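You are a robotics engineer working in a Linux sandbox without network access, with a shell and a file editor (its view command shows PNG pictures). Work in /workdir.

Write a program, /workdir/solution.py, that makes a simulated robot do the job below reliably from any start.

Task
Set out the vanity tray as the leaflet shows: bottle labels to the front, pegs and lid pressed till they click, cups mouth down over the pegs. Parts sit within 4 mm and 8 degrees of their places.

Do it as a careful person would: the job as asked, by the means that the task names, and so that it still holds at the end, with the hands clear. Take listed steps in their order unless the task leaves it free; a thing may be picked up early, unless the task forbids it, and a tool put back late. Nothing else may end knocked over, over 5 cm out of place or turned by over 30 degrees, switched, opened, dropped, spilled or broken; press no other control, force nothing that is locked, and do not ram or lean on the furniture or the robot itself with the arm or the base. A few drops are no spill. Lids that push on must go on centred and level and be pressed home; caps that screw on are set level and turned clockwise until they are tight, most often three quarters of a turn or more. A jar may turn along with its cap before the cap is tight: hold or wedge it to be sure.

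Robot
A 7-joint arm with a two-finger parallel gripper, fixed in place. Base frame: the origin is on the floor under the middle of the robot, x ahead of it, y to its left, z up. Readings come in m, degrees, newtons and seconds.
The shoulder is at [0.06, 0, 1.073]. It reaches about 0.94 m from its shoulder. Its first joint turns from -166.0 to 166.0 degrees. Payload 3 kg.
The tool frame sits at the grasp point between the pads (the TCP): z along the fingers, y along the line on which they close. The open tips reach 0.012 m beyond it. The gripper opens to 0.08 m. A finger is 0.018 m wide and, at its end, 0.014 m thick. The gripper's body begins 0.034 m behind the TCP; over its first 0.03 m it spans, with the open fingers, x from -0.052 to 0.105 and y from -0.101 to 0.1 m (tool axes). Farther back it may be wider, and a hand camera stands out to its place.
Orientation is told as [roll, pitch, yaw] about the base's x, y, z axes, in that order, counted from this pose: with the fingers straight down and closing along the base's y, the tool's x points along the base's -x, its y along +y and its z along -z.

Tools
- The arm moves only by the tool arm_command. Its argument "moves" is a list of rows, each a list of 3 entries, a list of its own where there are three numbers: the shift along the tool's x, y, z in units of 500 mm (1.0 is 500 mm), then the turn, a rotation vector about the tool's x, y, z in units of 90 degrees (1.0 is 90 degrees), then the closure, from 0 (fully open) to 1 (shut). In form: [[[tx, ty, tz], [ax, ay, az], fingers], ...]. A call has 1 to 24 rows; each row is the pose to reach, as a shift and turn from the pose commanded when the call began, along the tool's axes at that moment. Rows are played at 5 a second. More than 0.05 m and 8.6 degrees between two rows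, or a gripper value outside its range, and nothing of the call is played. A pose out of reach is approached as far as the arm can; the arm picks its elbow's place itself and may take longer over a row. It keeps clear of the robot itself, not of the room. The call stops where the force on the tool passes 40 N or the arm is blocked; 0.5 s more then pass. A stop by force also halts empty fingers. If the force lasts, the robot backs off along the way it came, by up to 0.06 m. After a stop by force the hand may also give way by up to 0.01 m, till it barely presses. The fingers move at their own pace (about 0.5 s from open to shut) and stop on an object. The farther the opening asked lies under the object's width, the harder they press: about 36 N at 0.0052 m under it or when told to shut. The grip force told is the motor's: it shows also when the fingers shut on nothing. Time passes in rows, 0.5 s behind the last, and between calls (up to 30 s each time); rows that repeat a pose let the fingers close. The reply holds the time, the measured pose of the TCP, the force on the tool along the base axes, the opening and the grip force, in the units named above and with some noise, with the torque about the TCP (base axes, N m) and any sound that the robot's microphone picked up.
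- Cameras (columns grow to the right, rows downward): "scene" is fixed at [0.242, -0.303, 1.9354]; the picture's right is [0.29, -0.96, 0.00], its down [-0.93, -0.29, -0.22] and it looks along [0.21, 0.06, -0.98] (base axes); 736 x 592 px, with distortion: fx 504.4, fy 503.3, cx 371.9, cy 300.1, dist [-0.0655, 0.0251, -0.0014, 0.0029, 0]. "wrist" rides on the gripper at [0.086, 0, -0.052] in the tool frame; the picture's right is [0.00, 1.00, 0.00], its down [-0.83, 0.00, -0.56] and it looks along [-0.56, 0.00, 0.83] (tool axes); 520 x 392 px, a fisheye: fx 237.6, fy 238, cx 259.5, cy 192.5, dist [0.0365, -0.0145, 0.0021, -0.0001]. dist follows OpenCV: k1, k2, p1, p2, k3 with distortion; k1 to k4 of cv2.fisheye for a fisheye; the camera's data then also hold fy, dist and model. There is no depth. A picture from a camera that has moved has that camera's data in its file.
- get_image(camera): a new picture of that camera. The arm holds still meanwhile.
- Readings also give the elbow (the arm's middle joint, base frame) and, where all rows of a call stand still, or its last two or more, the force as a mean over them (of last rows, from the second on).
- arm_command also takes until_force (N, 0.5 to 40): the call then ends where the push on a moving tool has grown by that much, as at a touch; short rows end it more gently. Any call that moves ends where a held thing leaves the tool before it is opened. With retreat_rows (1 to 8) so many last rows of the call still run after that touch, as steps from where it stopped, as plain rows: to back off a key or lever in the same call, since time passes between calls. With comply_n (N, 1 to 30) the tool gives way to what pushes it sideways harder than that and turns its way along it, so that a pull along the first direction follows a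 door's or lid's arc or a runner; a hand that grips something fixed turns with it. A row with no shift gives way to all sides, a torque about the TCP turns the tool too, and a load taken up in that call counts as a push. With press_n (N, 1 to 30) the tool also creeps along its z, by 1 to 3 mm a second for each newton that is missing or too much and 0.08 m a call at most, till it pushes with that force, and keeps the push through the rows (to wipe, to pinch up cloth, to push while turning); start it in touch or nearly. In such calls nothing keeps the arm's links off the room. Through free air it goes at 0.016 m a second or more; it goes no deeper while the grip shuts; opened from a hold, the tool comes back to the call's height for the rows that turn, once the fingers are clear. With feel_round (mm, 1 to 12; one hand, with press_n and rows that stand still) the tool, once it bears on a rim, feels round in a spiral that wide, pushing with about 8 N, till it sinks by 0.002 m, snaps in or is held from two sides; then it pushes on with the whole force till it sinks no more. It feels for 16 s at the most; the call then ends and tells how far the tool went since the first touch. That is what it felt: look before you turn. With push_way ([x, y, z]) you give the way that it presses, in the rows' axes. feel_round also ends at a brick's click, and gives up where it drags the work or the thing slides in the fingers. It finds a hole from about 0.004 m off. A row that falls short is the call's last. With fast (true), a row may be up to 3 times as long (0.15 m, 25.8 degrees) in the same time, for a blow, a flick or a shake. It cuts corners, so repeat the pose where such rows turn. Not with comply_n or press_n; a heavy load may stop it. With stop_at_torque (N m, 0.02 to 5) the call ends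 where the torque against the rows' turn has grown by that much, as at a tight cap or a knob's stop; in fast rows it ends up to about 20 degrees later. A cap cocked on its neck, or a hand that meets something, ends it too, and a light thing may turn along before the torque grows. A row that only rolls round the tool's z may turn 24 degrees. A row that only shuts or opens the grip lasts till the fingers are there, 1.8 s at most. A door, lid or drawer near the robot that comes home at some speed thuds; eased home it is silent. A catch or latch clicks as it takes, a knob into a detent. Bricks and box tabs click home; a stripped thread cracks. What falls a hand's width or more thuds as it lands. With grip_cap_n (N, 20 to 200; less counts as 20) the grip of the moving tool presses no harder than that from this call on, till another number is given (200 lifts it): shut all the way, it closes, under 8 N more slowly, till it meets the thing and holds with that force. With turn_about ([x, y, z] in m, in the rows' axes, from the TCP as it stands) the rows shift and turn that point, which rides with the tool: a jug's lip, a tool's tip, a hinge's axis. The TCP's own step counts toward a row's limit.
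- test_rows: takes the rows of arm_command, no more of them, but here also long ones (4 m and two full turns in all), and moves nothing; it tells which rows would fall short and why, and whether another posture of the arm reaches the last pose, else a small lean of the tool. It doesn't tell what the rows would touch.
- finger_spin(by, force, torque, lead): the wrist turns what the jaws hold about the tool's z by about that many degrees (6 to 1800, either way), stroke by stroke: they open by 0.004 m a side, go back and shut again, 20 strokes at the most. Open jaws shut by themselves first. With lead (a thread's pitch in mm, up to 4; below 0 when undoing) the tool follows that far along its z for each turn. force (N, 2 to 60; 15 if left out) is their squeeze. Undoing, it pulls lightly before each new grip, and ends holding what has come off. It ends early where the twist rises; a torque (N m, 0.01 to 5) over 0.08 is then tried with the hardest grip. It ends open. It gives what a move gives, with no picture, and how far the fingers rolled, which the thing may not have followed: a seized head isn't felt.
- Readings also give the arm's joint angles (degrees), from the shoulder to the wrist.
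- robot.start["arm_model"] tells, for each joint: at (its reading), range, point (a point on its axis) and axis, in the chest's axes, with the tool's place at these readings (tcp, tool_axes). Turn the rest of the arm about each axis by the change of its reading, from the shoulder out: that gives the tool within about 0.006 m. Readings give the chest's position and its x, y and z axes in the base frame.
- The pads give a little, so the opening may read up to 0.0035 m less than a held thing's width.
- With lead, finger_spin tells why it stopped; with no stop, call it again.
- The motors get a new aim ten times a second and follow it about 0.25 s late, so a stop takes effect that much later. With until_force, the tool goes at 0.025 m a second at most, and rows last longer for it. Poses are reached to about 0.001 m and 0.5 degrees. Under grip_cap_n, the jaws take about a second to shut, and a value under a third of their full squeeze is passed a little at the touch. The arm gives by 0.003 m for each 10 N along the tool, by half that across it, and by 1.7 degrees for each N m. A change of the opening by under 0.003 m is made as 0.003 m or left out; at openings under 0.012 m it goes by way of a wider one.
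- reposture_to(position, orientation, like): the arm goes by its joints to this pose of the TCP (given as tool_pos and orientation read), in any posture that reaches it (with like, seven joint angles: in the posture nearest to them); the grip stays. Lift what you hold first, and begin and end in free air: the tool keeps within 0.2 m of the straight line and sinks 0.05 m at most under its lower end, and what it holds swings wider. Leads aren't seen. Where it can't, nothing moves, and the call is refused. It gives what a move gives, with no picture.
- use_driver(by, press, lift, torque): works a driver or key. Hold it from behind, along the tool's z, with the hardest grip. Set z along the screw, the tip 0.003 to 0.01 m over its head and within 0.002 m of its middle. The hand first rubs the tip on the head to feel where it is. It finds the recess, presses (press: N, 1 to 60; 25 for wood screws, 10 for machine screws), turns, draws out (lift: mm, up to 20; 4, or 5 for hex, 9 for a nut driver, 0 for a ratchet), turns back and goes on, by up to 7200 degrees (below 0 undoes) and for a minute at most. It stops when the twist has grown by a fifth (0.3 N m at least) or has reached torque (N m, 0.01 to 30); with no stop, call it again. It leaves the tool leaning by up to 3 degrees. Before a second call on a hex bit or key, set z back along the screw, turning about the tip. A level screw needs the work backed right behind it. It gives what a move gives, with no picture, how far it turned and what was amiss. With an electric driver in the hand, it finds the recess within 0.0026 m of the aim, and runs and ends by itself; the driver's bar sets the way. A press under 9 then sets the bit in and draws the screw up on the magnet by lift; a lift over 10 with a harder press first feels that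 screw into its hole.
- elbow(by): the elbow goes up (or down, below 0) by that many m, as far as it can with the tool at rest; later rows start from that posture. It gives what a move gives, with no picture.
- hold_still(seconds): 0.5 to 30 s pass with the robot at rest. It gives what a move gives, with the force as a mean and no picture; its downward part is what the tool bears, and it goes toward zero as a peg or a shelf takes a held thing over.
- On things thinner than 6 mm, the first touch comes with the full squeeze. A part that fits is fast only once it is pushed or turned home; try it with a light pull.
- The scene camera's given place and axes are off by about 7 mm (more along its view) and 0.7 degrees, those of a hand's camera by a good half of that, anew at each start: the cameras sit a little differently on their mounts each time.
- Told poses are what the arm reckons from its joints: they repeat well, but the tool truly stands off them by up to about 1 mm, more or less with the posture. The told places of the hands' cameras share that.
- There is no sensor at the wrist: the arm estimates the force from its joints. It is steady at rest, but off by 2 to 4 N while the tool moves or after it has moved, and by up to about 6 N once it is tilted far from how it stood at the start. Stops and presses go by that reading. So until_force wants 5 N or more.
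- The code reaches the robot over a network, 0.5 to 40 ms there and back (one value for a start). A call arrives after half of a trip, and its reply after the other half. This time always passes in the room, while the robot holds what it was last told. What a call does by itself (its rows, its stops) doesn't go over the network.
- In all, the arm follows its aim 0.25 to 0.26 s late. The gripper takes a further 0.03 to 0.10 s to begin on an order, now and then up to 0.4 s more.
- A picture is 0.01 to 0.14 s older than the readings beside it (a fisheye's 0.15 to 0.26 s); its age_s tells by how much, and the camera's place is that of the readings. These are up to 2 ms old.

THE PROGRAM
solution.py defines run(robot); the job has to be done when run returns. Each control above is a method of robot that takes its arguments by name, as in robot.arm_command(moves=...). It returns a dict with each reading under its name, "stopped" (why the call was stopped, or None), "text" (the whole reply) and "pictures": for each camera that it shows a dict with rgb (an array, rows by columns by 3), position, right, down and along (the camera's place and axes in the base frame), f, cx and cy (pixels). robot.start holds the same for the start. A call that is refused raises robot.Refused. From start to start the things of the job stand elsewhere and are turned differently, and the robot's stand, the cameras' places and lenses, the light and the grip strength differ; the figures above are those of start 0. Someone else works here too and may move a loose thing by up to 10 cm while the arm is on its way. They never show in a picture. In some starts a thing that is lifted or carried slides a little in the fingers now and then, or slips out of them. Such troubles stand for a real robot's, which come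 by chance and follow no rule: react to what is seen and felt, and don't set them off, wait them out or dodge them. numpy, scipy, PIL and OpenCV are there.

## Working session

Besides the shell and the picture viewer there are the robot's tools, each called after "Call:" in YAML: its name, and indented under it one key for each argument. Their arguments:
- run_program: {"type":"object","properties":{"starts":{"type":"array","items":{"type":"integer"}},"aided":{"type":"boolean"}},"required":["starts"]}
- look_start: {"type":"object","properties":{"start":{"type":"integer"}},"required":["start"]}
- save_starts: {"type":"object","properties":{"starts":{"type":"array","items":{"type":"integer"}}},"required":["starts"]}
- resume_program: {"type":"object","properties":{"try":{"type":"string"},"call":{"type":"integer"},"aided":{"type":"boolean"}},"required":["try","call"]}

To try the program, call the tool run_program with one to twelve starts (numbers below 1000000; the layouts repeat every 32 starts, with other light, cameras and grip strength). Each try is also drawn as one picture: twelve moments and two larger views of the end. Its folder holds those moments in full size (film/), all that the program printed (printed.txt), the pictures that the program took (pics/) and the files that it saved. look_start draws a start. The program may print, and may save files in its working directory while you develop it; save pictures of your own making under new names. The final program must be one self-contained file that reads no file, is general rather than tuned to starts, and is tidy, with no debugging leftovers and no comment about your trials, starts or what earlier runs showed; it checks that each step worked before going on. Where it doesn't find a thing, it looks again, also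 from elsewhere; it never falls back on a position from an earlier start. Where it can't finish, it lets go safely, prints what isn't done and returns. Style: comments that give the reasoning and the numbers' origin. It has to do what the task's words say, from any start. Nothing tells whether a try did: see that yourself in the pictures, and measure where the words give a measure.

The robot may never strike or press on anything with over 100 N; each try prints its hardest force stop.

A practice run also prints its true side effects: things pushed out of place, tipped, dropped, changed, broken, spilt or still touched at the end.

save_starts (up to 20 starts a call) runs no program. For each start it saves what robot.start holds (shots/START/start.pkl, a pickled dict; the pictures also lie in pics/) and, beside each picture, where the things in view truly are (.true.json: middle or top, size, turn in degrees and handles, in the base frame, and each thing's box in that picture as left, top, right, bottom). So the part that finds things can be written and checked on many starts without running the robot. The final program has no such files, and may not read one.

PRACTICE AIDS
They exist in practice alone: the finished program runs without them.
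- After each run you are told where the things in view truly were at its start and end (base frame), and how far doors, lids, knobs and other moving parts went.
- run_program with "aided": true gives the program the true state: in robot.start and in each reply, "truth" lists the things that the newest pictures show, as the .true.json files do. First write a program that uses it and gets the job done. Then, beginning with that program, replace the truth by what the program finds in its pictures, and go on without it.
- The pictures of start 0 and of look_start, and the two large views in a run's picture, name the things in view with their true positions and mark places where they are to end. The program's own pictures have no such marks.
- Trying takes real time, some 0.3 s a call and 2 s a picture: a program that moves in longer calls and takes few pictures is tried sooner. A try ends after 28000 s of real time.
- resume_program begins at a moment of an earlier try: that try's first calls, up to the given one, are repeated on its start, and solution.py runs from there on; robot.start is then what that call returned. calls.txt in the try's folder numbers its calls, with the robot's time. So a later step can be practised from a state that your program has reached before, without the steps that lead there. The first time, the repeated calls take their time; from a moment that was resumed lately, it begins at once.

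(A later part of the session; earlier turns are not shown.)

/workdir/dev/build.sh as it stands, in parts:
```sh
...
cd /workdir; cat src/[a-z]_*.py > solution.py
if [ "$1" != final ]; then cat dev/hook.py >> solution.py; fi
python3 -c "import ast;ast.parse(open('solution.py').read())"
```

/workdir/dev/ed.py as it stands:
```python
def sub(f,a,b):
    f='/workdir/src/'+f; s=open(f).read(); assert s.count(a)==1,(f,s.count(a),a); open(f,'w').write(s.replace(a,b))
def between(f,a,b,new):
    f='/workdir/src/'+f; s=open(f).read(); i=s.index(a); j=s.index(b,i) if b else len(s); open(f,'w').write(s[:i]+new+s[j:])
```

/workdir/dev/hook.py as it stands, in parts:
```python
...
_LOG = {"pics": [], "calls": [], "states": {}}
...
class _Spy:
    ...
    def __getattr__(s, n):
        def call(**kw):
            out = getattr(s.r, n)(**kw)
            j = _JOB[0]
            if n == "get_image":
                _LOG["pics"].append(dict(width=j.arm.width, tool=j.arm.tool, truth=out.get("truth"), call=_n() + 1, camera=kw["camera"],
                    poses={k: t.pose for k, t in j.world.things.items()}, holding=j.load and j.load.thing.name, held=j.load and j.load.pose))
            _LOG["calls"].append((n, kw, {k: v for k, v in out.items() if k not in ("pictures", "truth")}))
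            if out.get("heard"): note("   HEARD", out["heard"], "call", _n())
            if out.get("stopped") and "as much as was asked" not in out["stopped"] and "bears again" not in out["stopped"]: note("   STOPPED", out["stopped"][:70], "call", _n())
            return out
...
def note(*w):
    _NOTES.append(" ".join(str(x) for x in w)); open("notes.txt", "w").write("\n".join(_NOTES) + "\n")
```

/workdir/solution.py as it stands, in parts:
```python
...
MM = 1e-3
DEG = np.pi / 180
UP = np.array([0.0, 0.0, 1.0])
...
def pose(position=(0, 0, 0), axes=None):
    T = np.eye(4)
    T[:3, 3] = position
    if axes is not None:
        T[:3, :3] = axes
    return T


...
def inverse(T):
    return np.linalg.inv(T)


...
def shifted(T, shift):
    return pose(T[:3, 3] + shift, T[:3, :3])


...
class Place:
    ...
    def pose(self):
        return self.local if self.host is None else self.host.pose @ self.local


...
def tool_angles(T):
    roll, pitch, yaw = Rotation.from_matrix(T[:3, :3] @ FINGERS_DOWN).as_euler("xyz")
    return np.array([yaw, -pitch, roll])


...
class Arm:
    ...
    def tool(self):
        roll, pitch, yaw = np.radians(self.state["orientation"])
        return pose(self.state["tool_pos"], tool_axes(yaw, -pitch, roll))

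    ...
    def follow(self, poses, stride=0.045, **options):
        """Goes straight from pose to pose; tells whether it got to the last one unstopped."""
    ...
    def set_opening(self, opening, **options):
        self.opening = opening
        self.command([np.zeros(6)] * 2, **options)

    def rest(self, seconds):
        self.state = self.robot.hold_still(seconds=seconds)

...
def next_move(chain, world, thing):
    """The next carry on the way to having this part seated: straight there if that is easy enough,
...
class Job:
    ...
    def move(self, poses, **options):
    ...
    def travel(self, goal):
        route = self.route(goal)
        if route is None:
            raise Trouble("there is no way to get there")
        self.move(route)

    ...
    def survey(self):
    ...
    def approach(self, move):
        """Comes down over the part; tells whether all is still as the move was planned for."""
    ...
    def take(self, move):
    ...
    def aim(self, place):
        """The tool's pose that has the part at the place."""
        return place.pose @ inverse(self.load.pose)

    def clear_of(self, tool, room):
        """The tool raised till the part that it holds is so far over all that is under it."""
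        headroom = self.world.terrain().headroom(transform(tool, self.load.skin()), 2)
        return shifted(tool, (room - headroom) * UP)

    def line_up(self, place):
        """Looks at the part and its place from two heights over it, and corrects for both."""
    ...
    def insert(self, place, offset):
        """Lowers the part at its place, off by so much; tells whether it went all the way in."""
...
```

```bash
cd /workdir && cat src/f_plan.py; ls runs
```

```text
# ----------------------------------------------------------------------------------------------
# Keeping clear of things
# ----------------------------------------------------------------------------------------------

HAND_SKIN = hand_shape(spare=3).skin(9 * MM)
FINGER_SKIN = finger_shape(2 * MM).skin(4 * MM)


def gripper_skin(opening):
    spread = np.sign(FINGER_SKIN) * [0, opening / 2 - MM, 0]
    return np.vstack([HAND_SKIN, FINGER_SKIN + spread])


class Terrain:
    """The height of whatever stands on the counter. The hand only ever goes up and down between
    things, so a pose is free, with the whole way down to it, if the hand stays over this surface."""

    CELL = 2 * MM
    ORIGIN = np.array([-0.4, -1.2])
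    MARGINS = (2, 4, 8, 14, 24)     # mm to the side

    def __init__(self, things, floor):
        self.height = np.full((900, 1200), floor, np.float32)
        for shape, T in things:
            corners = transform(T, shape.corners())
            (i0, j0), (i1, j1) = self.cells(corners.min(0) - 2 * MM), self.cells(corners.max(0) + 4 * MM)
            i, j = np.mgrid[i0:i1, j0:j1]
            top = corners[:, 2].max() + 0.01
            sky = np.stack([i * self.CELL + self.ORIGIN[0], j * self.CELL + self.ORIGIN[1],
                            np.full(i.shape, top)], -1).reshape(-1, 3)
            drop = shape.entry(transform(inverse(T), sky), transform(inverse(T), sky - UP), 0.5 * MM)
            self.height[i0:i1, j0:j1] = np.maximum(self.height[i0:i1, j0:j1], top - drop.reshape(i.shape))
        self.widened = {}

    def cells(self, points):
        index = np.rint((points[..., :2] - self.ORIGIN) / self.CELL).astype(int)
        return index[..., 0].clip(0, 899), index[..., 1].clip(0, 1199)

    def headroom(self, points, margin):
        """For each set of points: how far it is above everything within margin (mm) of it."""
        if margin not in self.widened:
            disc = cv2.getStructuringElement(cv2.MORPH_ELLIPSE, (margin + 1, margin + 1))
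            self.widened[margin] = cv2.dilate(self.height, disc)
        return (points[..., 2] - self.widened[margin][self.cells(points)]).min(-1)

    def margin(self, points):
        """For each set of points: the widest of the margins (mm) that it keeps, or 0."""
        kept, free = np.zeros(len(points)), np.arange(len(points))
        for margin in self.MARGINS:
            free = free[self.headroom(points[free], margin) > 0.5 * MM]
            kept[free] = margin
        return kept


def carried(tools, points):
    """Points of the tool frame, for each of many tool poses."""
    return points @ tools[:, :3, :3].transpose(0, 2, 1) + tools[:, None, :3, 3]


def plan_route(chain, terrain, start, joints, goal, skin, lowest=0.0):
    """Tool poses from start to goal that keep the skin points over everything, or None.

    The tool swings round the shoulder, so that the first joint does most of the work. Where that
    is out of reach, it is first drawn in to where the arm is most nimble, and turned there."""
    end_joints, reached = chain.solve(goal[None])
    if not reached[0]:
        return None
    a, b = (np.array([*chain.polar(T[:3, 3]), T[2, 3], *tool_angles(T)]) for T in (start, goal))
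    # Of the two ways round, take the one that the last joint's range allows.
    turn = (b[0] - a[0]) - (end_joints[0, 6] - joints[6])
    b[3] = a[3] + turn + wrap(b[3] - a[3] - turn)
    for radius in (None, 0.62, 0.5, 0.7):
        stations = [a, b]
        if radius:
            stations[1:1] = [np.array([s[0], radius, *s[2:]]) for s in (a, b)]
        course = [a]
        for p, q in zip(stations, stations[1:]):
            length = np.hypot((q[0] - p[0]) * max(p[1], q[1]), q[1] - p[1])
            rows = int(max(length / 0.043, np.linalg.norm(q[3:] - p[3:]) / (7.8 * DEG))) + 1
            course += list(np.linspace(p, q, 3 * rows + 1)[1:])     # three checks to a row
        tools = np.array([pose([chain.shoulder[0] + r * np.cos(bearing),
                                chain.shoulder[1] + r * np.sin(bearing), z], tool_axes(*angles))
                          for bearing, r, z, *angles in course])
        short = 0.025 - terrain.headroom(carried(tools, skin), 24)
        for _ in range(3):
            need = np.maximum(tools[:, 2, 3] + short, max(min(a[2], b[2]), lowest))
            need[[0, -1]] = np.maximum(need[[0, -1]], [a[2], b[2]])
            need = cv2.dilate(need[None], np.ones((1, 7)))[0]
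            # Up once and down once, and no higher than it takes.
            tools[:, 2, 3] = np.minimum(np.maximum.accumulate(need),
                                        np.maximum.accumulate(need[::-1])[::-1])
            way, reached = chain.solve(tools)
            short = np.maximum(0.01 - terrain.headroom(chain.wrist_points(way), 14), 0)
            if short.max() < MM:
                break
        if reached[3:].all() and short.max() < MM and np.abs(np.diff(way[3:, 6])).max(initial=0) < 1:
            # The arm lags behind its rows; it waits a row at either corner, so as not to cut it.
            return [tools[0], *tools[::3], tools[-1], goal]
    return None


# ----------------------------------------------------------------------------------------------
# Choosing grips
# ----------------------------------------------------------------------------------------------

@dataclass(eq=False)
class Grip:
    tool: np.ndarray    # in the part's frame
    hold: Hold
    cost: float

    @property
    def opening(self):
        return (self.hold.width + 2 * self.hold.spare) * MM


@cache
def grips_of(kind):
    grips = []
    for hold in kind.holds:
        for tilt in np.radians(hold.tilts):
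            # The tips end 12 mm beyond the TCP and are 18 mm wide.
            z = hold.tips + 12 * np.cos(tilt) + 9 * abs(np.sin(tilt))
            for off in {0, -hold.slack, hold.slack}:
                grips += [Grip(upright(hold.x * MM, 0, z * MM, yaw * DEG) @ pose((off * MM, 0, 0), tool_axes(0, tilt)),
                               hold, hold.cost + abs(tilt / (18 * DEG)) ** 1.5 + 2 * bool(off))
                          for yaw in hold.yaws]
    return grips


@dataclass
class Move:
    """One carry: into the part's seat, or else aside."""
    cost: float
    thing: Thing = None
    grip: Grip = None
    place: Place = None


NO_MOVE = Move(np.inf)


class Planner:
    """Weighs the ways in which one part can be taken and set down. A cost of 1 is about as bad as
    a hand tilted by 18 degrees or passing within 8 mm of something."""

    CROWDING = {24: 0, 14: 0.3, 8: 1, 4: 2.5, 2: 6, 0: np.inf}  # the cost of each margin (mm)

    def __init__(self, chain, world, thing, ignore=()):
        self.chain, self.world, self.thing = chain, world, thing
        self.terrain = world.terrain(thing, *ignore)
        self.grips = [grip for grip in grips_of(thing.kind) if grip not in thing.failed]
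        self.seats = [seat.pose for seat in world.seats(thing)]

    def costs(self, grips, poses):
        """How awkward each grip is with the part at each pose; inf where it can't be done."""
        costs = np.full((len(grips), len(poses)), np.inf)
        tools = (np.array(poses) @ np.reshape([grip.tool for grip in grips], (-1, 1, 4, 4))).reshape(-1, 4, 4)
        openings = np.repeat([grip.opening for grip in grips], len(poses))
        for opening in set(openings):
            # Round parts bring the hand to the same pose in many ways.
            index = np.flatnonzero(openings == opening)
            _, first, same = np.unique(tools[index].round(4) + 0.0, axis=0,
                                       return_index=True, return_inverse=True)
            batches = np.array_split(tools[index[first]], len(first) // 200 + 1)
            costs.flat[index] = np.concatenate([self.tool_costs(b, opening) for b in batches])[same.ravel()]
        return costs

    def tool_costs(self, tools, opening):
        margins = self.terrain.margin(carried(tools, gripper_skin(opening)))
        costs = np.array([self.CROWDING[margin] for margin in margins], float)
        free = np.flatnonzero(np.isfinite(costs))
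        if len(free):
            joints, reached = self.chain.solve(tools[free])
            wrist = self.chain.wrist_points(joints)
            costs[free[~reached | (self.terrain.headroom(wrist, 8) < 4 * MM)]] = np.inf
            # Corrections need room in the joints: mind a nearly stretched or tightly folded elbow.
            elbow = joints[:, 3] / DEG
            costs[free] += (np.maximum(0, 52 - elbow) / 9) ** 2 + np.maximum(0, elbow - 150) / 4
        return costs

    def own_costs(self, T):
        """Each grip's own cost; inf if with the part at T the hand would meet the part itself."""
        itself = Terrain([(self.thing.kind.shape, T)], 0)
        return np.array([grip.cost if itself.headroom(transform(T @ grip.tool, gripper_skin(grip.opening)), 2) > 0
                         else np.inf for grip in self.grips])

    @cached_property
    def taking(self):
        return self.costs(self.grips, [self.thing.pose])[:, 0] + self.own_costs(self.thing.pose)

    @cached_property
    def seating(self):
        costs = np.full((len(self.grips), len(self.seats)), np.inf)
        final = np.flatnonzero([grip.hold.final for grip in self.grips])
        costs[final] = self.costs([self.grips[i] for i in final], self.seats)
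        return costs

    def load(self, grip):
        """The skin of the hand with the part in it."""
        part = transform(inverse(grip.tool), self.thing.kind.shape.skin(7 * MM))
        return np.vstack([gripper_skin(grip.opening), part])

    def cheapest(self, costs, grips, goals):
        """Of a table of costs by grip and goal, the least one for which there is a way, too."""
        for i, j in np.stack(np.unravel_index(costs.argsort(None, kind="stable")[:12], costs.shape), 1):
            start, goal = self.thing.pose @ grips[i].tool, goals[j] @ grips[i].tool
            if np.isfinite(costs[i, j]) and plan_route(self.chain, self.terrain, start, self.chain.solve(start[None])[0][0],
                                                       goal, self.load(grips[i])):
                return costs[i, j], grips[i], j
        return np.inf, None, 0

    def direct(self):
        cost, grip, j = self.cheapest(self.taking[:, None] + self.seating, self.grips, self.seats)
        return Move(cost, self.thing, grip, self.world.seats(self.thing)[j])

    def aside(self, places):
        """To one of these places, turned so that the part can be seated from there."""
        if not self.thing.kind.stands or not len(places):
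            return NO_MOVE
        spots = [upright(*place, self.world.counter, yaw) for place in places for yaw in np.arange(12) * 30 * DEG]
        onward = self.seating.min(1) + self.own_costs(spots[0])
        first, second = self.taking.argsort()[:8], onward.argsort()[:8]
        # If the seat is hemmed in for now, any turn will do.
        later = np.minimum((self.costs([self.grips[i] for i in second], spots) + onward[second, None]).min(0), 20)
        grips = [self.grips[i] for i in first]
        cost, grip, j = self.cheapest(self.taking[first, None] + self.costs(grips, spots) + later, grips, spots)
        return Move(cost, self.thing, grip, Place(spots[j]))

    def free_places(self, shun=()):
        """Roomy places within easy reach, where the counter is sure to be: amid the things as found."""
        size = np.linalg.norm(self.thing.kind.shape.corners()[:, :2], axis=1).max()
        places = np.mgrid[-0.2:1:0.015, -1:1:0.015].reshape(2, -1).T
        places = places[self.world.extent.find_simplex(places) >= 0]
        low, tall = (cv2.distanceTransform((self.terrain.height < self.world.counter + height).astype(np.uint8),
                                           cv2.DIST_L2, 3)[self.terrain.cells(places)] * Terrain.CELL
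                     for height in (2 * MM, 40 * MM))
        merit = np.minimum(tall, 0.12) - 0.5 * np.maximum(np.abs(self.chain.polar(places)[1] - 0.57) - 0.1, 0)
        for point in shun:
            merit -= np.maximum(0.22 - np.linalg.norm(places - point[:2], axis=1), 0)
        merit[low < size + 12 * MM] = -np.inf
        chosen = []
        while len(chosen) < 4 and np.isfinite(merit.max()):
            chosen.append(places[merit.argmax()])
            merit[np.linalg.norm(places - chosen[-1], axis=1) < 0.09] = -np.inf
        return chosen

    def ease(self):
        return self.taking.min() + self.seating.min()


def next_move(chain, world, thing):
    """The next carry on the way to having this part seated: straight there if that is easy enough,
    else to a place where it can be taken anew, or else of another part that is in the way."""
    planner = Planner(chain, world, thing)
    move = planner.direct()
    if move.cost < 8:
        return move
    if np.isfinite(planner.ease()):
        aside = planner.aside(planner.free_places())
        move = aside if aside.cost + 4 < move.cost else move
    if move.cost < 14:
        return move
    ends = [thing.pose[:3, 3], planner.seats[0][:3, 3]]
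    loose = [other for other in world.things.values() if other is not thing and other.seat
             and other.pose is not None and not other.seated and other.kind.stands]
    # Imagine all loose parts gone, then put back those that do no harm, the farthest first.
    loose.sort(key=lambda other: -np.linalg.norm(other.pose[:3, 3] - ends, axis=1).min())
    limit = Planner(chain, world, thing, loose).ease() + 3
    for other in list(loose) if planner.ease() > limit else []:
        rest = [each for each in loose if each is not other]
        if Planner(chain, world, thing, rest).ease() <= limit:
            loose = rest
    for other in reversed(loose) if planner.ease() > limit else []:
        clearing = Planner(chain, world, other)
        cleared = clearing.aside(clearing.free_places(shun=ends))
        if np.isfinite(cleared.cost):
            return cleared
    return move
002_start1
004_start0
005_start0
006_start0
007_start0
007_start7
008_start1
008_start10
008_start11
008_start2
008_start3
008_start4
008_start5
008_start6
008_start8
008_start9
009_start0
010_start0
011_start0
012_start0
013_start0
013_start1
014_start0
015_start1
016_start0
```

```bash
cd /workdir && grep -n -v "review\|relocate\|found" runs/013_start1/notes.txt | cut -c1-150 | head -230 | tail -175
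```

```text
58:  lowered [ 0.3 -0.2] [ 0.2 -0.4 -5.8] of 0 [-1.4, -1.0, 1.6] 164
60:right peg seat cost 0.0 w 16 [45. -0.] call 179
61:   elbow [-25.  -5.  34.   1. -22.  -3.  12.] [-22.  -3.  29.   0. -19.  -2.  10.] [0.1 0. ]
62:  hover 0.36 [-1.2  0.3 -0. ] 0.0
63:  closed w15.1 f27.3 s0.71 n33 [1.5 0.1 0.2] [-0.   0.2  0. ]
64:   elbow [-20.  -3.  25.   1. -23.  -3.  13.] False [0.1 0.1]
65:  gauge 0.79 slid 0.87 [-1.3 -0.1  0.5] [0.  0.2 0. ] 195
66:  host 0.86 [-0.   0.1  0.2]
67:  lowered [-0.1 -0.1] [-0.6 -0.3 -5.2] of 6.0 [-0.8, -0.6, 2.1] 198
68:   HEARD snap call 199
69:  pressed True [-2.2 -0.7  0.2] [-3.2, -2.5, 20.2]
70:TROUBLE the arm did not get there (out of reach) 201
71:left cup seat cost 0.0 w 56 [ 0. -0.] call 203
72:   elbow [-14.  -2.  23.   0. -18.  -1.   8.] False [0.5 0. ]
73:  hover 0.50 [-0.3  0.2  0. ] 0.0
74:  closed w51.2 f3.8 s0.72 n108 [ 1.7 -0.8  0.1] [0.  0.1 0. ]
75:  gauge 0.72 slid 0.87 [-1.6 -0.2  0.7] [ 0.3 -1.  -0. ] 217
76:  host 0.84 [ 0.3 -0.5 -0.1]
77:  lowered [0.1 0. ] [-0.3 -0.2  1.1] of 10.0 [-2.3, -0.2, 4.7] 220
78:  after 0.00 False False
83:right cup seat cost 0.0 w 56 [ 0. -0.] call 255
84:  hover 0.63 [-0.7 -0.2 -0.1] 0.0
85:  closed w50.8 f3.3 s0.73 n105 [ 1.4 -1.2  0.2] [0.  0.1 0. ]
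86:  gauge 0.88 slid 0.89 [-0.1  0.   0. ] [-0.  -0.1  0. ] 268
87:  host 0.58 [ 0.2 -0.1 -0. ]
88:  lowered [-0.6 -0.6] [-0.1  0.2  0.6] of 10.0 [-0.9, -1.6, 5.0] 272
89:  after 0.00 False False
91:right cup seat cost 2.9 w 56 [30. 24.] call 281
92:  hover 0.24 [2.3 1.4 0.1] 0.0
93:TROUBLE the hand met something on its way down 290
94:right cup seat cost 4.6 w 56 [30. 24.] call 292
95:  hover 0.24 [ 3.5 -0.2 -0.1] 0.0
96:TROUBLE the fingers did not close on the right cup 0.0498 0.1 299
97:right cup seat cost 5.0 w 56 [45. 32.] call 301
98:  hover 0.26 [ 3.9 -1.1 -0.1] 0.0
99:right cup seat cost 5.4 w 56 [45. 32.] call 305
100:  hover 0.31 [1.7 0.2 0.1] 0.0
101:TROUBLE the fingers did not close on the right cup 0.0498 0.1 312
102:right cup seat cost 6.9 w 56 [30. 32.] call 314
103:  hover 0.18 [ 1.9 -1.9  0. ] 0.0
105:right cup seat cost 0.0 w 56 [ 0. -0.] call 325
106:   elbow [-26.  -5.  35.   1. -24.  -3.  12.] [-21.  -3.  29.   0. -19.  -2.  10.] [0.6 0.1]
113:right cup seat cost 0.0 w 56 [ 0. -0.] call 362
114:  hover 0.22 [-1.5  3.5  0.1] 0.0
115:  closed w51.1 f4.5 s0.10 n72 [-0.1 -0.3 -0. ] [ 0. -0.  0.]
116:  gauge 0.22 slid 0.47 [ 6.  -0.1  0.8] [-1.1  2.5  0. ] 375
117:  host 0.52 [-0.1  0.   0. ]
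118:  lowered [-0.3 -0.1] [0.6 0.  3.2] of 10.0 [-0.6, -1.0, 0.9] 378
119:  after 0.00 False False
121:right cup seat cost 0.0 w 56 [ 0. -0.] call 387
122:   elbow [-29.  -5.  35.   1. -21.  -3.  12.] [-22.  -3.  27.   0. -16.  -1.   9.] [0.2 0.1]
129:TROUBLE the right peg is nowhere to be seen 424
130:jar seat cost 0.0 w 48 [ 0. -0.] call 426
131:  hover 0.38 [-0.   1.4 -0.1] 0.0
132:  closed w47.5 f27.0 s0.68 n81 [ 0.9 -0.1  0.1] [-0.1 -0.   0. ]
133:  gauge 0.71 slid 0.83 [ 0.3 -0.3 -0.7] [-0.2  0.2  0. ] 439
134:  host 0.77 [-0.2  0.5 -0.3]
135:  lowered [ 0.  -0.3] [-0.7 -0.5 -0.3] of 10.0 [-0.4, -1.6, 1.4] 442
136:  after 0.57 [1.  0.5 0.2] 0.0
137:lid seat cost 0.0 w 16 [ 0. -0.] call 445
138:  hover 0.57 [ 0.  -0.4  0.3] 0.0
139:  closed w15.0 f27.1 s0.69 n45 [ 0.3 -0.2  0. ] [-0. -0.  0.]
140:  gauge 0.42 slid 0.60 [ 0.3  0.1 -1.2] [ 0.   2.3 -0. ] 458
141:  host 0.52 [-0.6  0.  -0. ]
142:  lowered [-0.7  0.1] [-0.3 -0.6 -1.5] of 6.0 [1.4, -0.5, 4.1] 463
143:   HEARD snap call 464
144:  pressed True [-0.3 -0.5 -0. ] [0.8, -1.3, 3.4]
145:  after 0.52 [-0.2 -0.3 -0.1] 0.0
146:caddy ASIDE cost 10.8 w 58 [180. -16.] call 467
147:   elbow [ 26.  -1. -27.   0.   5.  -1.  -4.] [ 26.  -1. -27.   0.   5.  -1.  -4.] [0.1 0. ]
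149:  hover 0.50 [ 0.1 -0.7 -0. ] -0.0
150:  alike 0.34 180
151:  closed w57.8 f27.5 s0.75 n256 [ 0.3 -0.   0.1] [ 0.1 -0.   0.3]
152:   elbow [-21.  -2.  20.   2. -13.  -5.   9.] [-21.  -2.  20.   2. -13.  -5.   9.] [0.1 0. ]
153:  gauge 0.77 slid 0.80 [0. 0. 0.] [ 0.1 -0.1  0. ] 484
154:  lowered [-0.1  0.2] [-0.   0.3 -0.2] of 0 [0.5, -0.7, 1.6] 487
155:  after 0.48 [0.5 0.1 0.2] 0.4
156:caddy seat cost 0.0 w 58 [ 0. -0.] call 490
157:  hover 0.63 [-0.9  0.7 -0.1] 0.0
158:  alike 0.40 180
159:  closed w58.0 f27.2 s0.69 n269 [-0.   0.7  0.3] [ 0.4 -0.2 -0.1]
160:  gauge 0.68 slid 0.67 [-0.3  0.  -0.2] [ 0.1  0.4 -0.2] 504
161:  host 0.74 [-0.2  0.3  0.1]
162:  lowered [ 0.3 -0.3] [ 0.2  0.2 -0.4] of 10.0 [1.4, -1.2, -0.3] 509
163:  after 0.37 [0.2 0.2 0.3] 0.1
164:yellow carton seat cost 0.0 w 16 [ 0. -0.] call 512
165:  hover 0.70 [ 1.1 -0.8 -0. ] -0.1
166:  closed w15.4 f16.8 s0.88 n83 [ 0.9 -0.3  0. ] [-0.2  0.1 -0.2]
167:  gauge 0.85 slid 0.88 [0.1 0.1 0.4] [0.1 0.8 0.1] 525
168:  host 0.45 [-0.1 -0.5 -0.1]
169:  lowered [0.4 0. ] [0.2 0.  0.4] of 57.0 [0.1, -1.1, 0.1] 530
170:  after 0.58 [-1.3  0.4 -0. ] 0.4
171:pink carton seat cost 0.3 w 16 [180.  -0.] call 533
178:TROUBLE the left peg is nowhere to be seen 567
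179:pink carton seat cost 0.3 w 16 [180.  -0.] call 569
180:   elbow [ 39.  -4. -42.   0.  15.  -1. -10.] False [0.4 0. ]
187:TROUBLE the left peg is nowhere to be seen 604
188:pink carton seat cost 0.3 w 16 [180.  -0.] call 606
189:   elbow [ 39.  -4. -41.   0.  15.  -1. -10.] False [0.4 0.1]
196:TROUBLE the left peg is nowhere to be seen 641
197:pink carton seat cost 0.3 w 16 [180.  -0.] call 643
198:   elbow [ 39.  -4. -41.   0.  14.  -1. -10.] False [0.3 0.1]
205:TROUBLE the left peg is nowhere to be seen 678
206:orange kit seat cost 0.0 w 17 [ 0. -0.] call 680
207:   elbow [ 18.  -2. -22.   0.  12.  -1.  -7.] [ 18.  -2. -22.   0.  12.  -1.  -7.] [0.1 0.1]
214:TROUBLE the left peg is nowhere to be seen 716
215:orange kit seat cost 0.0 w 17 [ 0. -0.] call 718
216:   elbow [ 18.  -2. -22.   0.  12.  -1.  -7.] [ 18.  -2. -22.   0.  12.  -1.  -7.] [0.2 0. ]
223:TROUBLE the left peg is nowhere to be seen 754
224:orange kit seat cost 0.0 w 17 [ 0. -0.] call 756
225:   elbow [ 18.  -2. -22.   0.  12.  -1.  -7.] [ 18.  -2. -22.   0.  12.  -1.  -7.] [0.2 0. ]
232:TROUBLE the left peg is nowhere to be seen 792
233:orange kit seat cost 0.0 w 17 [ 0. -0.] call 794
234:   elbow [ 18.  -2. -22.   0.  12.  -1.  -7.] [ 18.  -2. -22.   0.  12.  -1.  -7.] [0. 0.]
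241:TROUBLE the left peg is nowhere to be seen 830
242:TROUBLE there is no way to take it and set it in 832
243:TROUBLE there is no way to take it and set it in 834
244:TROUBLE there is no way to take it and set it in 836
245:TROUBLE there is no way to take it and set it in 838
246:teal kit seat cost 0.0 w 17 [ 0. -0.] call 840
253:TROUBLE the left peg is nowhere to be seen 875
254:teal kit seat cost 0.0 w 17 [ 0. -0.] call 877
261:TROUBLE the left peg is nowhere to be seen 912
262:teal kit seat cost 0.0 w 17 [ 0. -0.] call 914
269:TROUBLE the left peg is nowhere to be seen 949
270:teal kit seat cost 0.0 w 17 [ 0. -0.] call 951
277:TROUBLE the left peg is nowhere to be seen 986
278:dispenser seat cost 0.0 w 23.4 [90. -0.] call 988
279:   elbow [ 25.  -2. -27.   0.  11.  -1.  -7.] [ 25.  -2. -27.   0.  11.  -1.  -7.] [0.1 0. ]
280:  hover 0.51 [ 0.5 -0.1  0. ] -0.6
281:  alike 0.48 109
282:  closed w23.7 f26.4 s0.50 n173 [-0.4  0.3  0.1] [-0.  -0.   1.8]
283:  gauge 0.48 slid 0.62 [ 1.3  0.2 -1.6] [ 0.1  0.4 -0.1] 1003
284:  host 0.95 [-0.5  0.1 -0.2]
285:  lowered [-0.4 -0.1] [-0.1 -0.4 -2.3] of 10.0 [0.8, -1.7, -2.1] 1006
286:  after 0.48 [0.1 0.7 0.1] 2.0
287:body lotion ASIDE cost 1.2 w 20 [-165.  -16.] call 1009
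289:  hover 0.73 [ 0.   1.2 -0. ] 0.0
290:  closed w20.0 f27.1 s0.93 n64 [-0.3  0.4  0. ] [-0.  -0.1  0. ]
291:  gauge 0.92 slid 0.93 [-0.2  0.   0.1] [0.2 0.1 0. ] 1023
292:  label -76
293:  lowered [0.3 0.2] [-0.2  0.2 -0.1] of 0 [-0.9, -2.3, -1.0] 1026
294:  after 0.52 [ 0.3 -0.  -0. ] 0.0
295:conditioner ASIDE cost 0.0 w 20 [90. -0.] call 1029
298:left cup ASIDE cost 1.0 w 56 [ 0. -0.] call 1037
299:   elbow [ 27.   1. -27.   0.  -7.  -0.   5.] [ 27.   1. -27.   0.  -7.  -0.   5.] [0. 0.]
300:  hover 0.21 [-0.4  0.8  0. ] 0.0
301:TROUBLE the fingers did not close on the left cup 0.0503 0.1 1046
302:left cup ASIDE cost 1.0 w 56 [15. -0.] call 1048
303:   elbow [ 27.   1. -27.   0.  -6.  -0.   5.] [ 27.   1. -27.   0.  -6.  -0.   5.] [0. 0.]
304:  hover 0.22 [ 1.3 -1.2 -0. ] 0.0
305:TROUBLE the fingers did not close on the left cup 0.0503 0.0 1056
306:left cup ASIDE cost 1.0 w 56 [30. -0.] call 1058
307:   elbow [ 27.   1. -27.   0.  -6.  -0.   5.] [ 27.   1. -27.   0.  -6.  -0.   5.] [0. 0.]
308:  hover 0.22 [ 0.5 -1.6  0.1] 0.0
309:TROUBLE the fingers did not close on the left cup 0.0503 0.0 1066
310:left cup ASIDE cost 1.0 w 56 [-30.  -0.] call 1068
311:   elbow [ 34.   2. -34.   0.  -9.  -0.   7.] [ 34.   2. -34.   0.  -9.  -0.   7.] [0.1 0. ]
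313:  hover 0.28 [ 0.7 -1.3 -0. ] 0.0
314:TROUBLE the fingers did not close on the left cup 0.0503 0.0 1076
315:shampoo seat cost 0.5 w 20 [105.  -0.] call 1078
322:TROUBLE the right peg is nowhere to be seen 1113
323:shampoo seat cost 0.5 w 20 [105.  -0.] call 1115
330:TROUBLE the right peg is nowhere to be seen 1150
331:shampoo seat cost 0.5 w 20 [105.  -0.] call 1152
338:TROUBLE the right peg is nowhere to be seen 1187
339:shampoo seat cost 0.5 w 20 [105.  -0.] call 1189
346:TROUBLE the right peg is nowhere to be seen 1224
347:conditioner seat cost 0.0 w 20 [90. -0.] call 1226
349:  hover 0.71 [-0.4  0.1  0. ] 0.0
350:conditioner seat cost 0.0 w 20 [90. -0.] call 1230
351:   elbow [ 25.   1. -25.   0.  -6.  -0.   5.] [ 25.   1. -25.   0.  -6.  -0.   5.] [0. 0.]
352:  hover 0.77 [ 1.1 -0.2  0. ] 0.0
353:conditioner seat cost 0.3 w 20 [90. -8.] call 1235
354:   elbow [ 24.   1. -24.   0.  -7.  -1.   5.] [ 24.   1. -24.   0.  -7.  -1.   5.] [0. 0.]
```

```bash
cd /workdir && cat dev/show.py dev/moves.py dev/slides.py dev/state.py dev/t14.py dev/only.py dev/probe.sh tmp/p_sign.py; sed -n 1,126p dev/common.py | head -130
```

```text
# dev/show.py RUN THINGS call... : the pictures with the believed poses drawn in (as believed at the next picture); Z=zoom
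exec(open('/workdir/dev/common.py').read())
L,V=load_run(sys.argv[1]); W=make_things(); ims=[]
names=sys.argv[2].split(','); calls=list(map(int,sys.argv[3:])); Z=os.environ.get('Z')
for i,v in enumerate(V):
    if v.meta['call'] in calls or (len(calls)==2 and calls[1]<0 and calls[0]<=v.meta['call']<=-calls[1]):
        nxt=V[min(i+1,len(V)-1)].meta; items=[]
        for n in names:
            T=v.tool@(nxt['held'] if nxt['holding']==n else v.meta['held']) if v.meta['holding']==n else v.meta['poses'][n]
            if T is not None: items.append((W[n].kind.shape,T))
        if Z: im=judge(v,*items[0],size=400)
        else: im=overlay(v,items,s=1.1,box=(260,196,440,392))
        cv2.putText(im,str(v.meta['call']),(5,20),0,0.7,(255,255,0),2); ims.append(im)
mont(ims,int(os.environ.get('C',3)),'tmp/o.png')
# things that truly changed place between pictures while not held
exec(open('/workdir/dev/common.py').read())
for d in sys.argv[1:]:
    L=pickle.load(open(d+'/log.pkl','rb')); last={}; heldsince=set()
    for m in L['pics']:
        if m['holding']: heldsince.add(TN[m['holding']])
        for t in m['truth'] or []:
            k=t['name']
            if k in('rinse cup','cup peg'): continue
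            if k in last and not (k in heldsince) and (np.linalg.norm(np.subtract(t['centre'],last[k][1]['centre']))>0.0025 or abs(t['tilt']-last[k][1]['tilt'])>3):
                print(d,k,'between',last[k][0],m['call'],last[k][1]['centre'],last[k][1]['yaw'],'->',t['centre'],t['yaw'],'tilt',t['tilt'])
            last[k]=(m['call'],t)
            if not m['holding']: heldsince.discard(k)
# per carry: how the true centre moved in the tool frame since the picture after closing (mm), true tilt, and my belief's error
exec(open('/workdir/dev/common.py').read())
np.set_printoptions(precision=0,suppress=True)
W=make_things(); lim=float(os.environ.get('LIM',2))
for d in sys.argv[1:]:
    L=pickle.load(open(d+'/log.pkl','rb')); P=L['pics']; first=None
    for i,m in enumerate(P):
        n=m['holding']
        if not n: first=None; continue
        c=W[n].kind.shape.corners(); mid=(c.min(0)+c.max(0))/2
        ts=[t for t in m['truth'] or [] if t['name']==TN[n]]
        if not ts: continue
        bel=transform(m['tool']@m['held'],mid); t=min(ts,key=lambda t:np.linalg.norm(bel-t['centre']))
        loc=transform(inverse(m['tool']),np.array(t['centre']))
        yw=t['yaw']-yaw_of(m['tool']@pose(axes=FINGERS_DOWN))/DEG
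        if first is None: first=loc; y0=yw; last=loc; continue
        if np.linalg.norm(loc-last)*1000>lim or t['tilt']>2: print(d[5:],n,m['call'],'moved',(loc-first)*1000,'tilt',t['tilt'],'dyaw %.0f'%wrap(yw-y0,360),'hand tilt %.0f'%(tool_angles(m['tool'])[1]/DEG))
        last=loc
def world_at(run,name):
    S=pickle.load(open(run+'/log.pkl','rb'))['states'][name]; W=World(); W.counter=S['counter']; W.extent=Delaunay(S['extent'])
    for k,(p,h,s,l) in S['things'].items():
        t=W.things[k]; t.pose,t.host,t.seated,t.label=p,h and W.things[h],s,l
    return W,Chain(S['start'])
def explain(ch,W,th,top=8):
    P=Planner(ch,W,th)
    print('take',np.sort(P.taking)[:4].round(1),'seat',np.sort(P.seating.min(1))[:4].round(1))
    rows=[]
    for g in P.grips:
        for s in P.seats[:4]:
            T=(s@g.tool)[None]; m=P.terrain.margin(carried(T,gripper_skin(g.opening)))[0]; j,ok=ch.solve(T)
            w=P.terrain.headroom(ch.wrist_points(j),8)[0]
            if m: rows.append((g.cost,g.hold.width,(tool_angles(T[0])[:2]/DEG).round().tolist(),'off %.0f'%(g.tool[0,3]*1000+g.tool[1,3]*1000),'margin',m,'ok',ok[0],'wrist %.0f'%(w*1000),(j[0]/DEG).round().tolist()))
    for r in sorted(rows,key=lambda r:r[0])[:top]: print(*r)
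    return P
exec(open('/workdir/dev/common.py').read())
for n in map(int,sys.argv[1:]):
    poses,counter,start=pickle.load(open(f'tmp/world{n}.pkl','rb')); t0=time.time()
    W=World(); W.counter=counter; ch=Chain(start); out=[]
    tr=truth_of(pickle.load(open(SURVEYS[n]+'/log.pkl','rb')))
    for k,T in poses.items():
        th=W.things[k]; th.pose=T
        if th.kind is BOTTLE: th.pose=T@upright(0,0,0,-truth_err(th,tr)[1]*DEG)
    W.extent=Delaunay([t.pose[:2,3] for t in W.things.values()])
    for th in W.things.values():
        if not th.seat: continue
        for k in range(5):
            m=next_move(ch,W,th)
            if m.grip is None: out.append('%s NONE'%th.name); th.pose=W.seat(th,0); break
            if m.spot is not None:
                out.append('[%s: %s aside %.1f t%.0f]'%(th.name,m.thing.name,m.cost,tool_angles(m.grip.tool)[1]/DEG)); m.thing.pose=m.spot; continue
            if m.cost>6.6 or k: out.append('%s %.1f t%.0f'%(th.name,m.cost,tool_angles(m.grip.tool)[1]/DEG))
            th.pose=W.seat(th,m.turn); break
        th.seated=True
    print(n,'%.0fs'%(time.time()-t0),'; '.join(out))
import sys
s=open('/workdir/solution.py').read()
open('/workdir/solution.py','w').write(s.replace('_ONLY = []','_ONLY = %r'%sys.argv[1:]))
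#!/bin/bash
cd /workdir; cat src/[a-g]_*.py > solution.py; echo "_n=lambda:0" >> solution.py; cat $1 >> solution.py
def run(robot):
    np.set_printoptions(precision=1,suppress=True)
    job=Job(robot); arm=job.arm; W=job.world; sign=W.things['sign']
    job.survey()
    def tilt():
        return [(t['tilt'],(inverse(W.tray.pose)@[*t['centre'],1])[:3]*1000) for t in robot.get_image(camera='wrist')['truth'] if t['name']=='welcome sign']
    m=next_move(arm.chain,W,sign); job.approach(m); job.take(m); place=m.place
    job.travel(job.clear_of(job.aim(place),0.04)); job.line_up(place); print(job.insert(place,np.zeros(3)))
    T=arm.tool; print('held',tilt(),tool_angles(T)/DEG)
    side=T[:3,1]
    for name,dz,dy,steps in [('a',0,0,[5.6]),('b',0,0,[]),('c',1,0,[5.6]),('d',1,0,[]),('e',0,1,[5.6]),('f',0,-1,[5.6]),('g',0,0,[5.6,8.8]),('h',-1.5,0,[5.6]),('i',0,2,[5.6]),('j',0,-2,[5.6])]:
        arm.follow([shifted(T,dz*MM*UP+dy*MM*side)]); out=[name,(arm.tool[:3,3]-T[:3,3])@side*1000,arm.state['ft_force'],tilt()]
        for w in steps: arm.set_opening(w*MM); arm.rest(1); out+=[arm.width,tilt()[0][0]]
        arm.set_opening(0.05); arm.rest(1); out+=['open',tilt()]
        print(*out)
        arm.follow([T]); arm.set_opening(0,grip_cap_n=20)
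import sys,glob,pickle,json,os,time
sys.path.insert(0,'/workdir/dev')
for f in sorted(glob.glob('/workdir/src/[a-y]_*.py')):
    exec(compile(open(f).read(),f,'exec'),globals())
from mont import *
_n=lambda:0
_nudged=nudged
def nudged(T,step,frame=None): return _nudged(T,np.asarray(step))
np.set_printoptions(precision=4,suppress=True,linewidth=170)
def overlay(view,items,s=4,box=None,gain=1.3,size=None,others=()):
    pts=[view.visible_edges(sh,T,others)[1] for sh,T in items]
    allp=np.vstack(pts)
    if box is None:
        if len(allp)==0: return np.zeros((10,10,3),np.uint8)
        lo,hi=allp.min(0)-8,allp.max(0)+8; c=(lo+hi)/2; w,h=hi-lo
        if size: s=size/max(w,h); w=h=max(w,h)
    else: c=np.array(box[:2]); w,h=box[2:]
    im=crop(np.clip(view.rgb*gain,0,255).astype(np.uint8),c[0],c[1],w,h,s)
    cols=[(255,0,0),(0,255,0),(0,80,255),(255,0,255),(255,255,0),(0,255,255)]
    for k,p in enumerate(pts):
        for u in (p-(c-[w/2,h/2]))*s: cv2.circle(im,(int(u[0]*16),int(u[1]*16)),16 if s>1.6 else 8,cols[k%6],-1,cv2.LINE_AA,4)
    return im
def ortho(view,T,xr,yr,z,s):
    X,Y=np.meshgrid(np.arange(xr[0],xr[1],1/s),np.arange(yr[1],yr[0],-1/s))
    px,ok=view.project(transform(T,np.stack([X,Y,0*X+z],-1)*MM))
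    return view.sample(px,view.rgb,cv2.INTER_CUBIC)*ok[...,None]
def fit_shape(builder,par,T,views,reaches=(5,4,3,2,2),fixed=(),psig=(4,4,0,0,0,5),others=()):
    keys=[k for k in par if k not in fixed]; par=dict(par)
    sig=np.concatenate([np.array(psig)*np.array([MM]*3+[DEG]*3),np.full(len(keys),3.0)])+1e-9
    for reach in reaches:
        sh=builder(**par); M=[]
        for v in views:
            eye=transform(inverse(T),v.eye); P,tn,ho=sh.edges(eye); k=~sh.hides(eye,P,-0.4*MM); k[k]=v.clear(transform(T,P[k]),others)
            _,px,nr,ho=v.visible_edges(sh,T,others); o,s=v.steps(px,nr,ho,reach); M.append((v,eye,k,nr,(px*nr).sum(1)+o,s))
        def res(z):
            d=z*sig; s2=builder(**{**par,**{k:par[k]+d[6+i] for i,k in enumerate(keys)}}); T2=nudged(T,d[:6],pose(T[:3,3]))
            return np.concatenate([(v.project(transform(T2,s2.edges(eye)[0][k]))[0]*nr).sum(1)-f for v,eye,k,nr,f,s in M])
        z=np.zeros(len(sig)); r=res(z); J=[]
        for e in np.eye(len(z)):
            try: J.append((res(2e-3*e)-r)/2e-3)
            except Exception: J.append((res(-2e-3*e)-r)/-2e-3)
        J=np.stack(J,1); w0=np.concatenate([m[5] for m in M])
        for k in np.geomspace(reach*.6,0.5,6):
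            w=w0/(1+((r+J@z)/k)**2)**2; H=J.T@(J*w[:,None])+np.eye(len(z)); z=-np.linalg.solve(H,J.T@(w*r))
        d=z*sig; T=nudged(T,d[:6],pose(T[:3,3]))
        for i,k in enumerate(keys): par[k]+=d[6+i]
    sd=np.sqrt(np.diag(np.linalg.inv(H)))*sig
    print('  pos',T[:3,3],round(yaw_of(T)/DEG,1),' '.join(f'{k}={par[k]:.1f}({sd[6+i]:.1f})' for i,k in enumerate(keys)),'support %.2f'%((w0*(abs(r+J@z)<.8)).mean()))
    return par,T
def load_run(d,first=0,last=None):
    L=pickle.load(open(d+'/log.pkl','rb')); views=[]
    fs=sorted(glob.glob(d+'/pics/*_wrist.png'),key=lambda f:int(os.path.basename(f).split('_')[0]))
    metas=[m for m in L['pics'] if m['camera']=='wrist']; fs=fs[len(fs)-len(metas):]
    for f,m in list(zip(fs,metas))[first:last]:
        p=json.load(open(f[:-4]+'.json')); p['rgb']=cv2.imread(f)[:,:,::-1].copy()
        if 'tool' in m: v=View(p,m['tool'],L['mount'],m['width'])
        else:
            told=pose(p['position'],Rotation.from_matrix(np.transpose([p['right'],p['down'],p['along']])).as_matrix())
            v=View(p,told@inverse(L['mount']),L['mount']@L['mount_error'],m['width'])
        v.meta=m; v.file=f; views.append(v)
    return L,views
def truth_of(L):
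    out=[]
    for tr in [L['start'].get('truth')]+[m['truth'] for m in L['pics']]:
        if not tr: continue
        if isinstance(tr,dict):
            lists=[tr['things']] if 'things' in tr else [x['things'] if isinstance(x,dict) else x for x in tr.values()]
        else: lists=[tr]
        for l in lists:
            for t in l:
                if 'centre' in t and not any(o['name']==t['name'] and np.linalg.norm(np.subtract(o['centre'],t['centre']))<0.005 for o in out): out.append(t)
    return out
SURVEYS={int(d.split('start')[1]):d for d in sorted(glob.glob('/workdir/runs/00[78]_start*'))}
TN={'caddy':'amenity caddy','dispenser':'hand wash dispenser','yellow carton':'shower cap carton','pink carton':'cotton bud carton','teal kit':'teal dental kit','orange kit':'orange dental kit','soap':'lavender soap','shampoo':'shampoo miniature','shower gel':'shower gel miniature','body lotion':'body lotion miniature','left cup':'rinse cup','right cup':'rinse cup','dish':'china soap dish','conditioner':'conditioner miniature','jar':'cotton pad jar','comb':'comb carton','sign':'welcome sign','left peg':'cup peg','right peg':'cup peg','lid':'wooden jar lid'}
def truth_err(th,tr):
    c=transform(th.pose,(th.kind.shape.corners().min(0)+th.kind.shape.corners().max(0))/2)
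    ts=[t for t in tr if t['name']==TN.get(th.name)]
    if not ts: return None
    t=min(ts,key=lambda t:np.linalg.norm(c-t['centre']))
    per=360 if th.kind is BOTTLE else th.kind.period
    return (c-t['centre'])*1000, (wrap(yaw_of(th.pose)/DEG-t['yaw'],per) if per else 0)
def judge(view,sh,T,size=380,others=(),gain=1.3):
    P,px,nr,ho=view.visible_edges(sh,T,others); o,s=view.steps(px,nr,ho,2)
    if not len(px): return np.zeros((size,size,3),np.uint8)
    lo,hi=px.min(0)-8,px.max(0)+8; c=(lo+hi)/2; w=max(hi-lo); k=size/w
    g=view.rgb*gain if gain else 255*(view.rgb/255)**0.55
    im=crop(np.clip(g,0,255).astype(np.uint8),c[0],c[1],w,w,k)
    for u,oo,ss in zip((px-(c-w/2))*k,o,s): cv2.circle(im,(int(u[0]*16),int(u[1]*16)),20,(0,255,0) if ss>0.5 and abs(oo)<0.8 else (255,255,0) if ss>0.5 else (255,0,0),-1,cv2.LINE_AA,4)
    return im
def fit_groups(builder,par,groups,reaches=(4,3,2,2),fixed=()):
    """groups: [ [(view, T_world)], psig, others(list per view) ]; each group's poses move together in the part's own frame"""
    keys=[k for k in par if k not in fixed]; par=dict(par); G=len(groups)
    sig=np.concatenate([np.array(g[1])*np.array([MM]*3+[DEG]*3) for g in groups]+[np.full(len(keys),2.0)])+1e-9
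    D=[np.eye(4) for g in groups]
    for reach in reaches:
        sh=builder(**par); M=[]
        for gi,g in enumerate(groups):
            for v,T0,others in g[0]:
                T=T0@D[gi]; eye=transform(inverse(T),v.eye); P,tn,ho=sh.edges(eye); k=~sh.hides(eye,P,-0.4*MM); k[k]=v.clear(transform(T,P[k]),others)
                _,px,nr,ho=v.visible_edges(sh,T,others); o,s=v.steps(px,nr,ho,reach); M.append((gi,T,v,eye,k,nr,(px*nr).sum(1)+o,s))
        def res(z):
            d=z*sig; s2=builder(**{**par,**{k:par[k]+d[6*G+i] for i,k in enumerate(keys)}})
            return np.concatenate([(v.project(transform(T@pose(d[6*gi:6*gi+3],rotation(d[6*gi+3:6*gi+6])),s2.edges(eye)[0][k]))[0]*nr).sum(1)-f for gi,T,v,eye,k,nr,f,s in M])
        z=np.zeros(len(sig)); r=res(z); J=[]
        for e in np.eye(len(z)):
            try: J.append((res(2e-3*e)-r)/2e-3)
            except Exception: J.append((res(-2e-3*e)-r)/-2e-3)
        J=np.stack(J,1); w0=np.concatenate([m[-1] for m in M])
        for k in np.geomspace(reach*.6,0.5,6):
            w=w0/(1+((r+J@z)/k)**2)**2; H=J.T@(J*w[:,None])+np.eye(len(z)); z=-np.linalg.solve(H,J.T@(w*r))
        d=z*sig
        for gi in range(G): D[gi]=D[gi]@pose(d[6*gi:6*gi+3],rotation(d[6*gi+3:6*gi+6]))
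        for i,k in enumerate(keys): par[k]+=d[6*G+i]
    sd=np.sqrt(np.diag(np.linalg.inv(H)))*sig
    print('  ',' '.join(f'{k}={par[k]:.1f}({sd[6*G+i]:.1f})' for i,k in enumerate(keys)),'support %.2f'%((w0*(abs(r+J@z)<.8)).mean()), [ (x[:3,3]*1000).round(1).tolist() for x in D])
    return par,D
def groups_of(V,n,W):
    """hover view; closed+gauge views (same pose in the hand); later views of it seated"""
    idx=[i for i,v in enumerate(V) if v.meta['holding']==n]
    oth=lambda v:[(W[k].kind.shape,p) for k,p in v.meta['poses'].items() if k!=n and p is not None]
    hv=V[idx[0]-1]; held=V[idx[0]+1].meta['held']; yaw=3 if W[n].kind.period else 0
    G=[([(hv,V[idx[0]].meta['poses'][n],oth(hv))],(2,2,.2,0,0,yaw)),([(V[i],V[i].tool@held,oth(V[i])) for i in idx[:2]],(2,2,.3,.2,.2,yaw))]
    T=V[min(idx[-1]+2,len(V)-1)].meta['poses'][n]
    later=[v for v in V[idx[-1]+1:] if np.linalg.norm(v.eye-T[:3,3])<0.24 and len(v.visible_edges(W[n].kind.shape,T,oth(v))[0])>30]
    later=later[:1]+later[1::max(1,len(later)//6)]
    return G+[([(v,T,oth(v)) for v in later],(2,2,.5,0.2,0.2,yaw))]
```

```bash
cd /workdir && cat > dev/probe.sh <<'E'
#!/bin/bash
cd /workdir; cat src/[a-g]_*.py $1 dev/hook.py > solution.py
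E
python3 - <<'E'
exec(open('dev/ed.py').read())
sub('dev/hook.py','''            out = getattr(s.r, n)(**kw)
''','''            if len(_LOG["calls"]) > 1300 or sum(x.startswith("TROUBLE") for x in _NOTES) > 7: raise SystemError("dev guard")
            out = getattr(s.r, n)(**kw)
''')
E
cat > tmp/p_sign.py <<'E'


def run(robot):
    job=Job(robot); arm=job.arm; W=job.world; sign=W.things['sign']
    job.survey()
    def tilt():
        return [(t['tilt'],(inverse(W.tray.pose)@[*t['centre'],1])[:3]*1000) for t in robot.get_image(camera='wrist')['truth'] if t['name']=='welcome sign']
    m=next_move(arm.chain,W,sign); job.approach(m); job.take(m); place=m.place
    job.travel(job.clear_of(job.aim(place),0.04)); job.line_up(place)
    ex=place.pose[:3,0]
    for off in (0,1.5,-1.5,3,-3):
        note(off,tilt())
        if job.insert(place,off*MM*ex): break
        job.move([shifted(arm.tool,0.006*UP)])
    T=arm.tool; note('held',tilt(),tool_angles(T)/DEG)
    side=T[:3,1]
    for name,dz,dy,steps in [('a',0,0,[5.6]),('b',0,0,[]),('c',1,0,[5.6]),('d',1,0,[]),('e',0,1,[5.6]),('f',0,-1,[5.6]),('g',0,0,[5.6,8.8]),('h',-1.5,0,[5.6]),('i',0,2,[5.6]),('j',0,-2,[5.6])]:
        arm.follow([shifted(T,dz*MM*UP+dy*MM*side)]); out=[name,(arm.tool[:3,3]-T[:3,3])@side*1000,arm.state['ft_force'],tilt()]
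        for w in steps: arm.set_opening(w*MM); arm.rest(1); out+=[arm.width,tilt()[0][0]]
        arm.set_opening(0.03); arm.rest(1); out+=['open',tilt()]
        note(*out)
        arm.follow([T]); arm.set_opening(0,grip_cap_n=20)
E
dev/probe.sh tmp/p_sign.py
```

```text
Traceback (most recent call last):
  File "<stdin>", line 2, in <module>
  File "<string>", line 2, in sub
FileNotFoundError: [Errno 2] No such file or directory: '/workdir/src/dev/hook.py'
```

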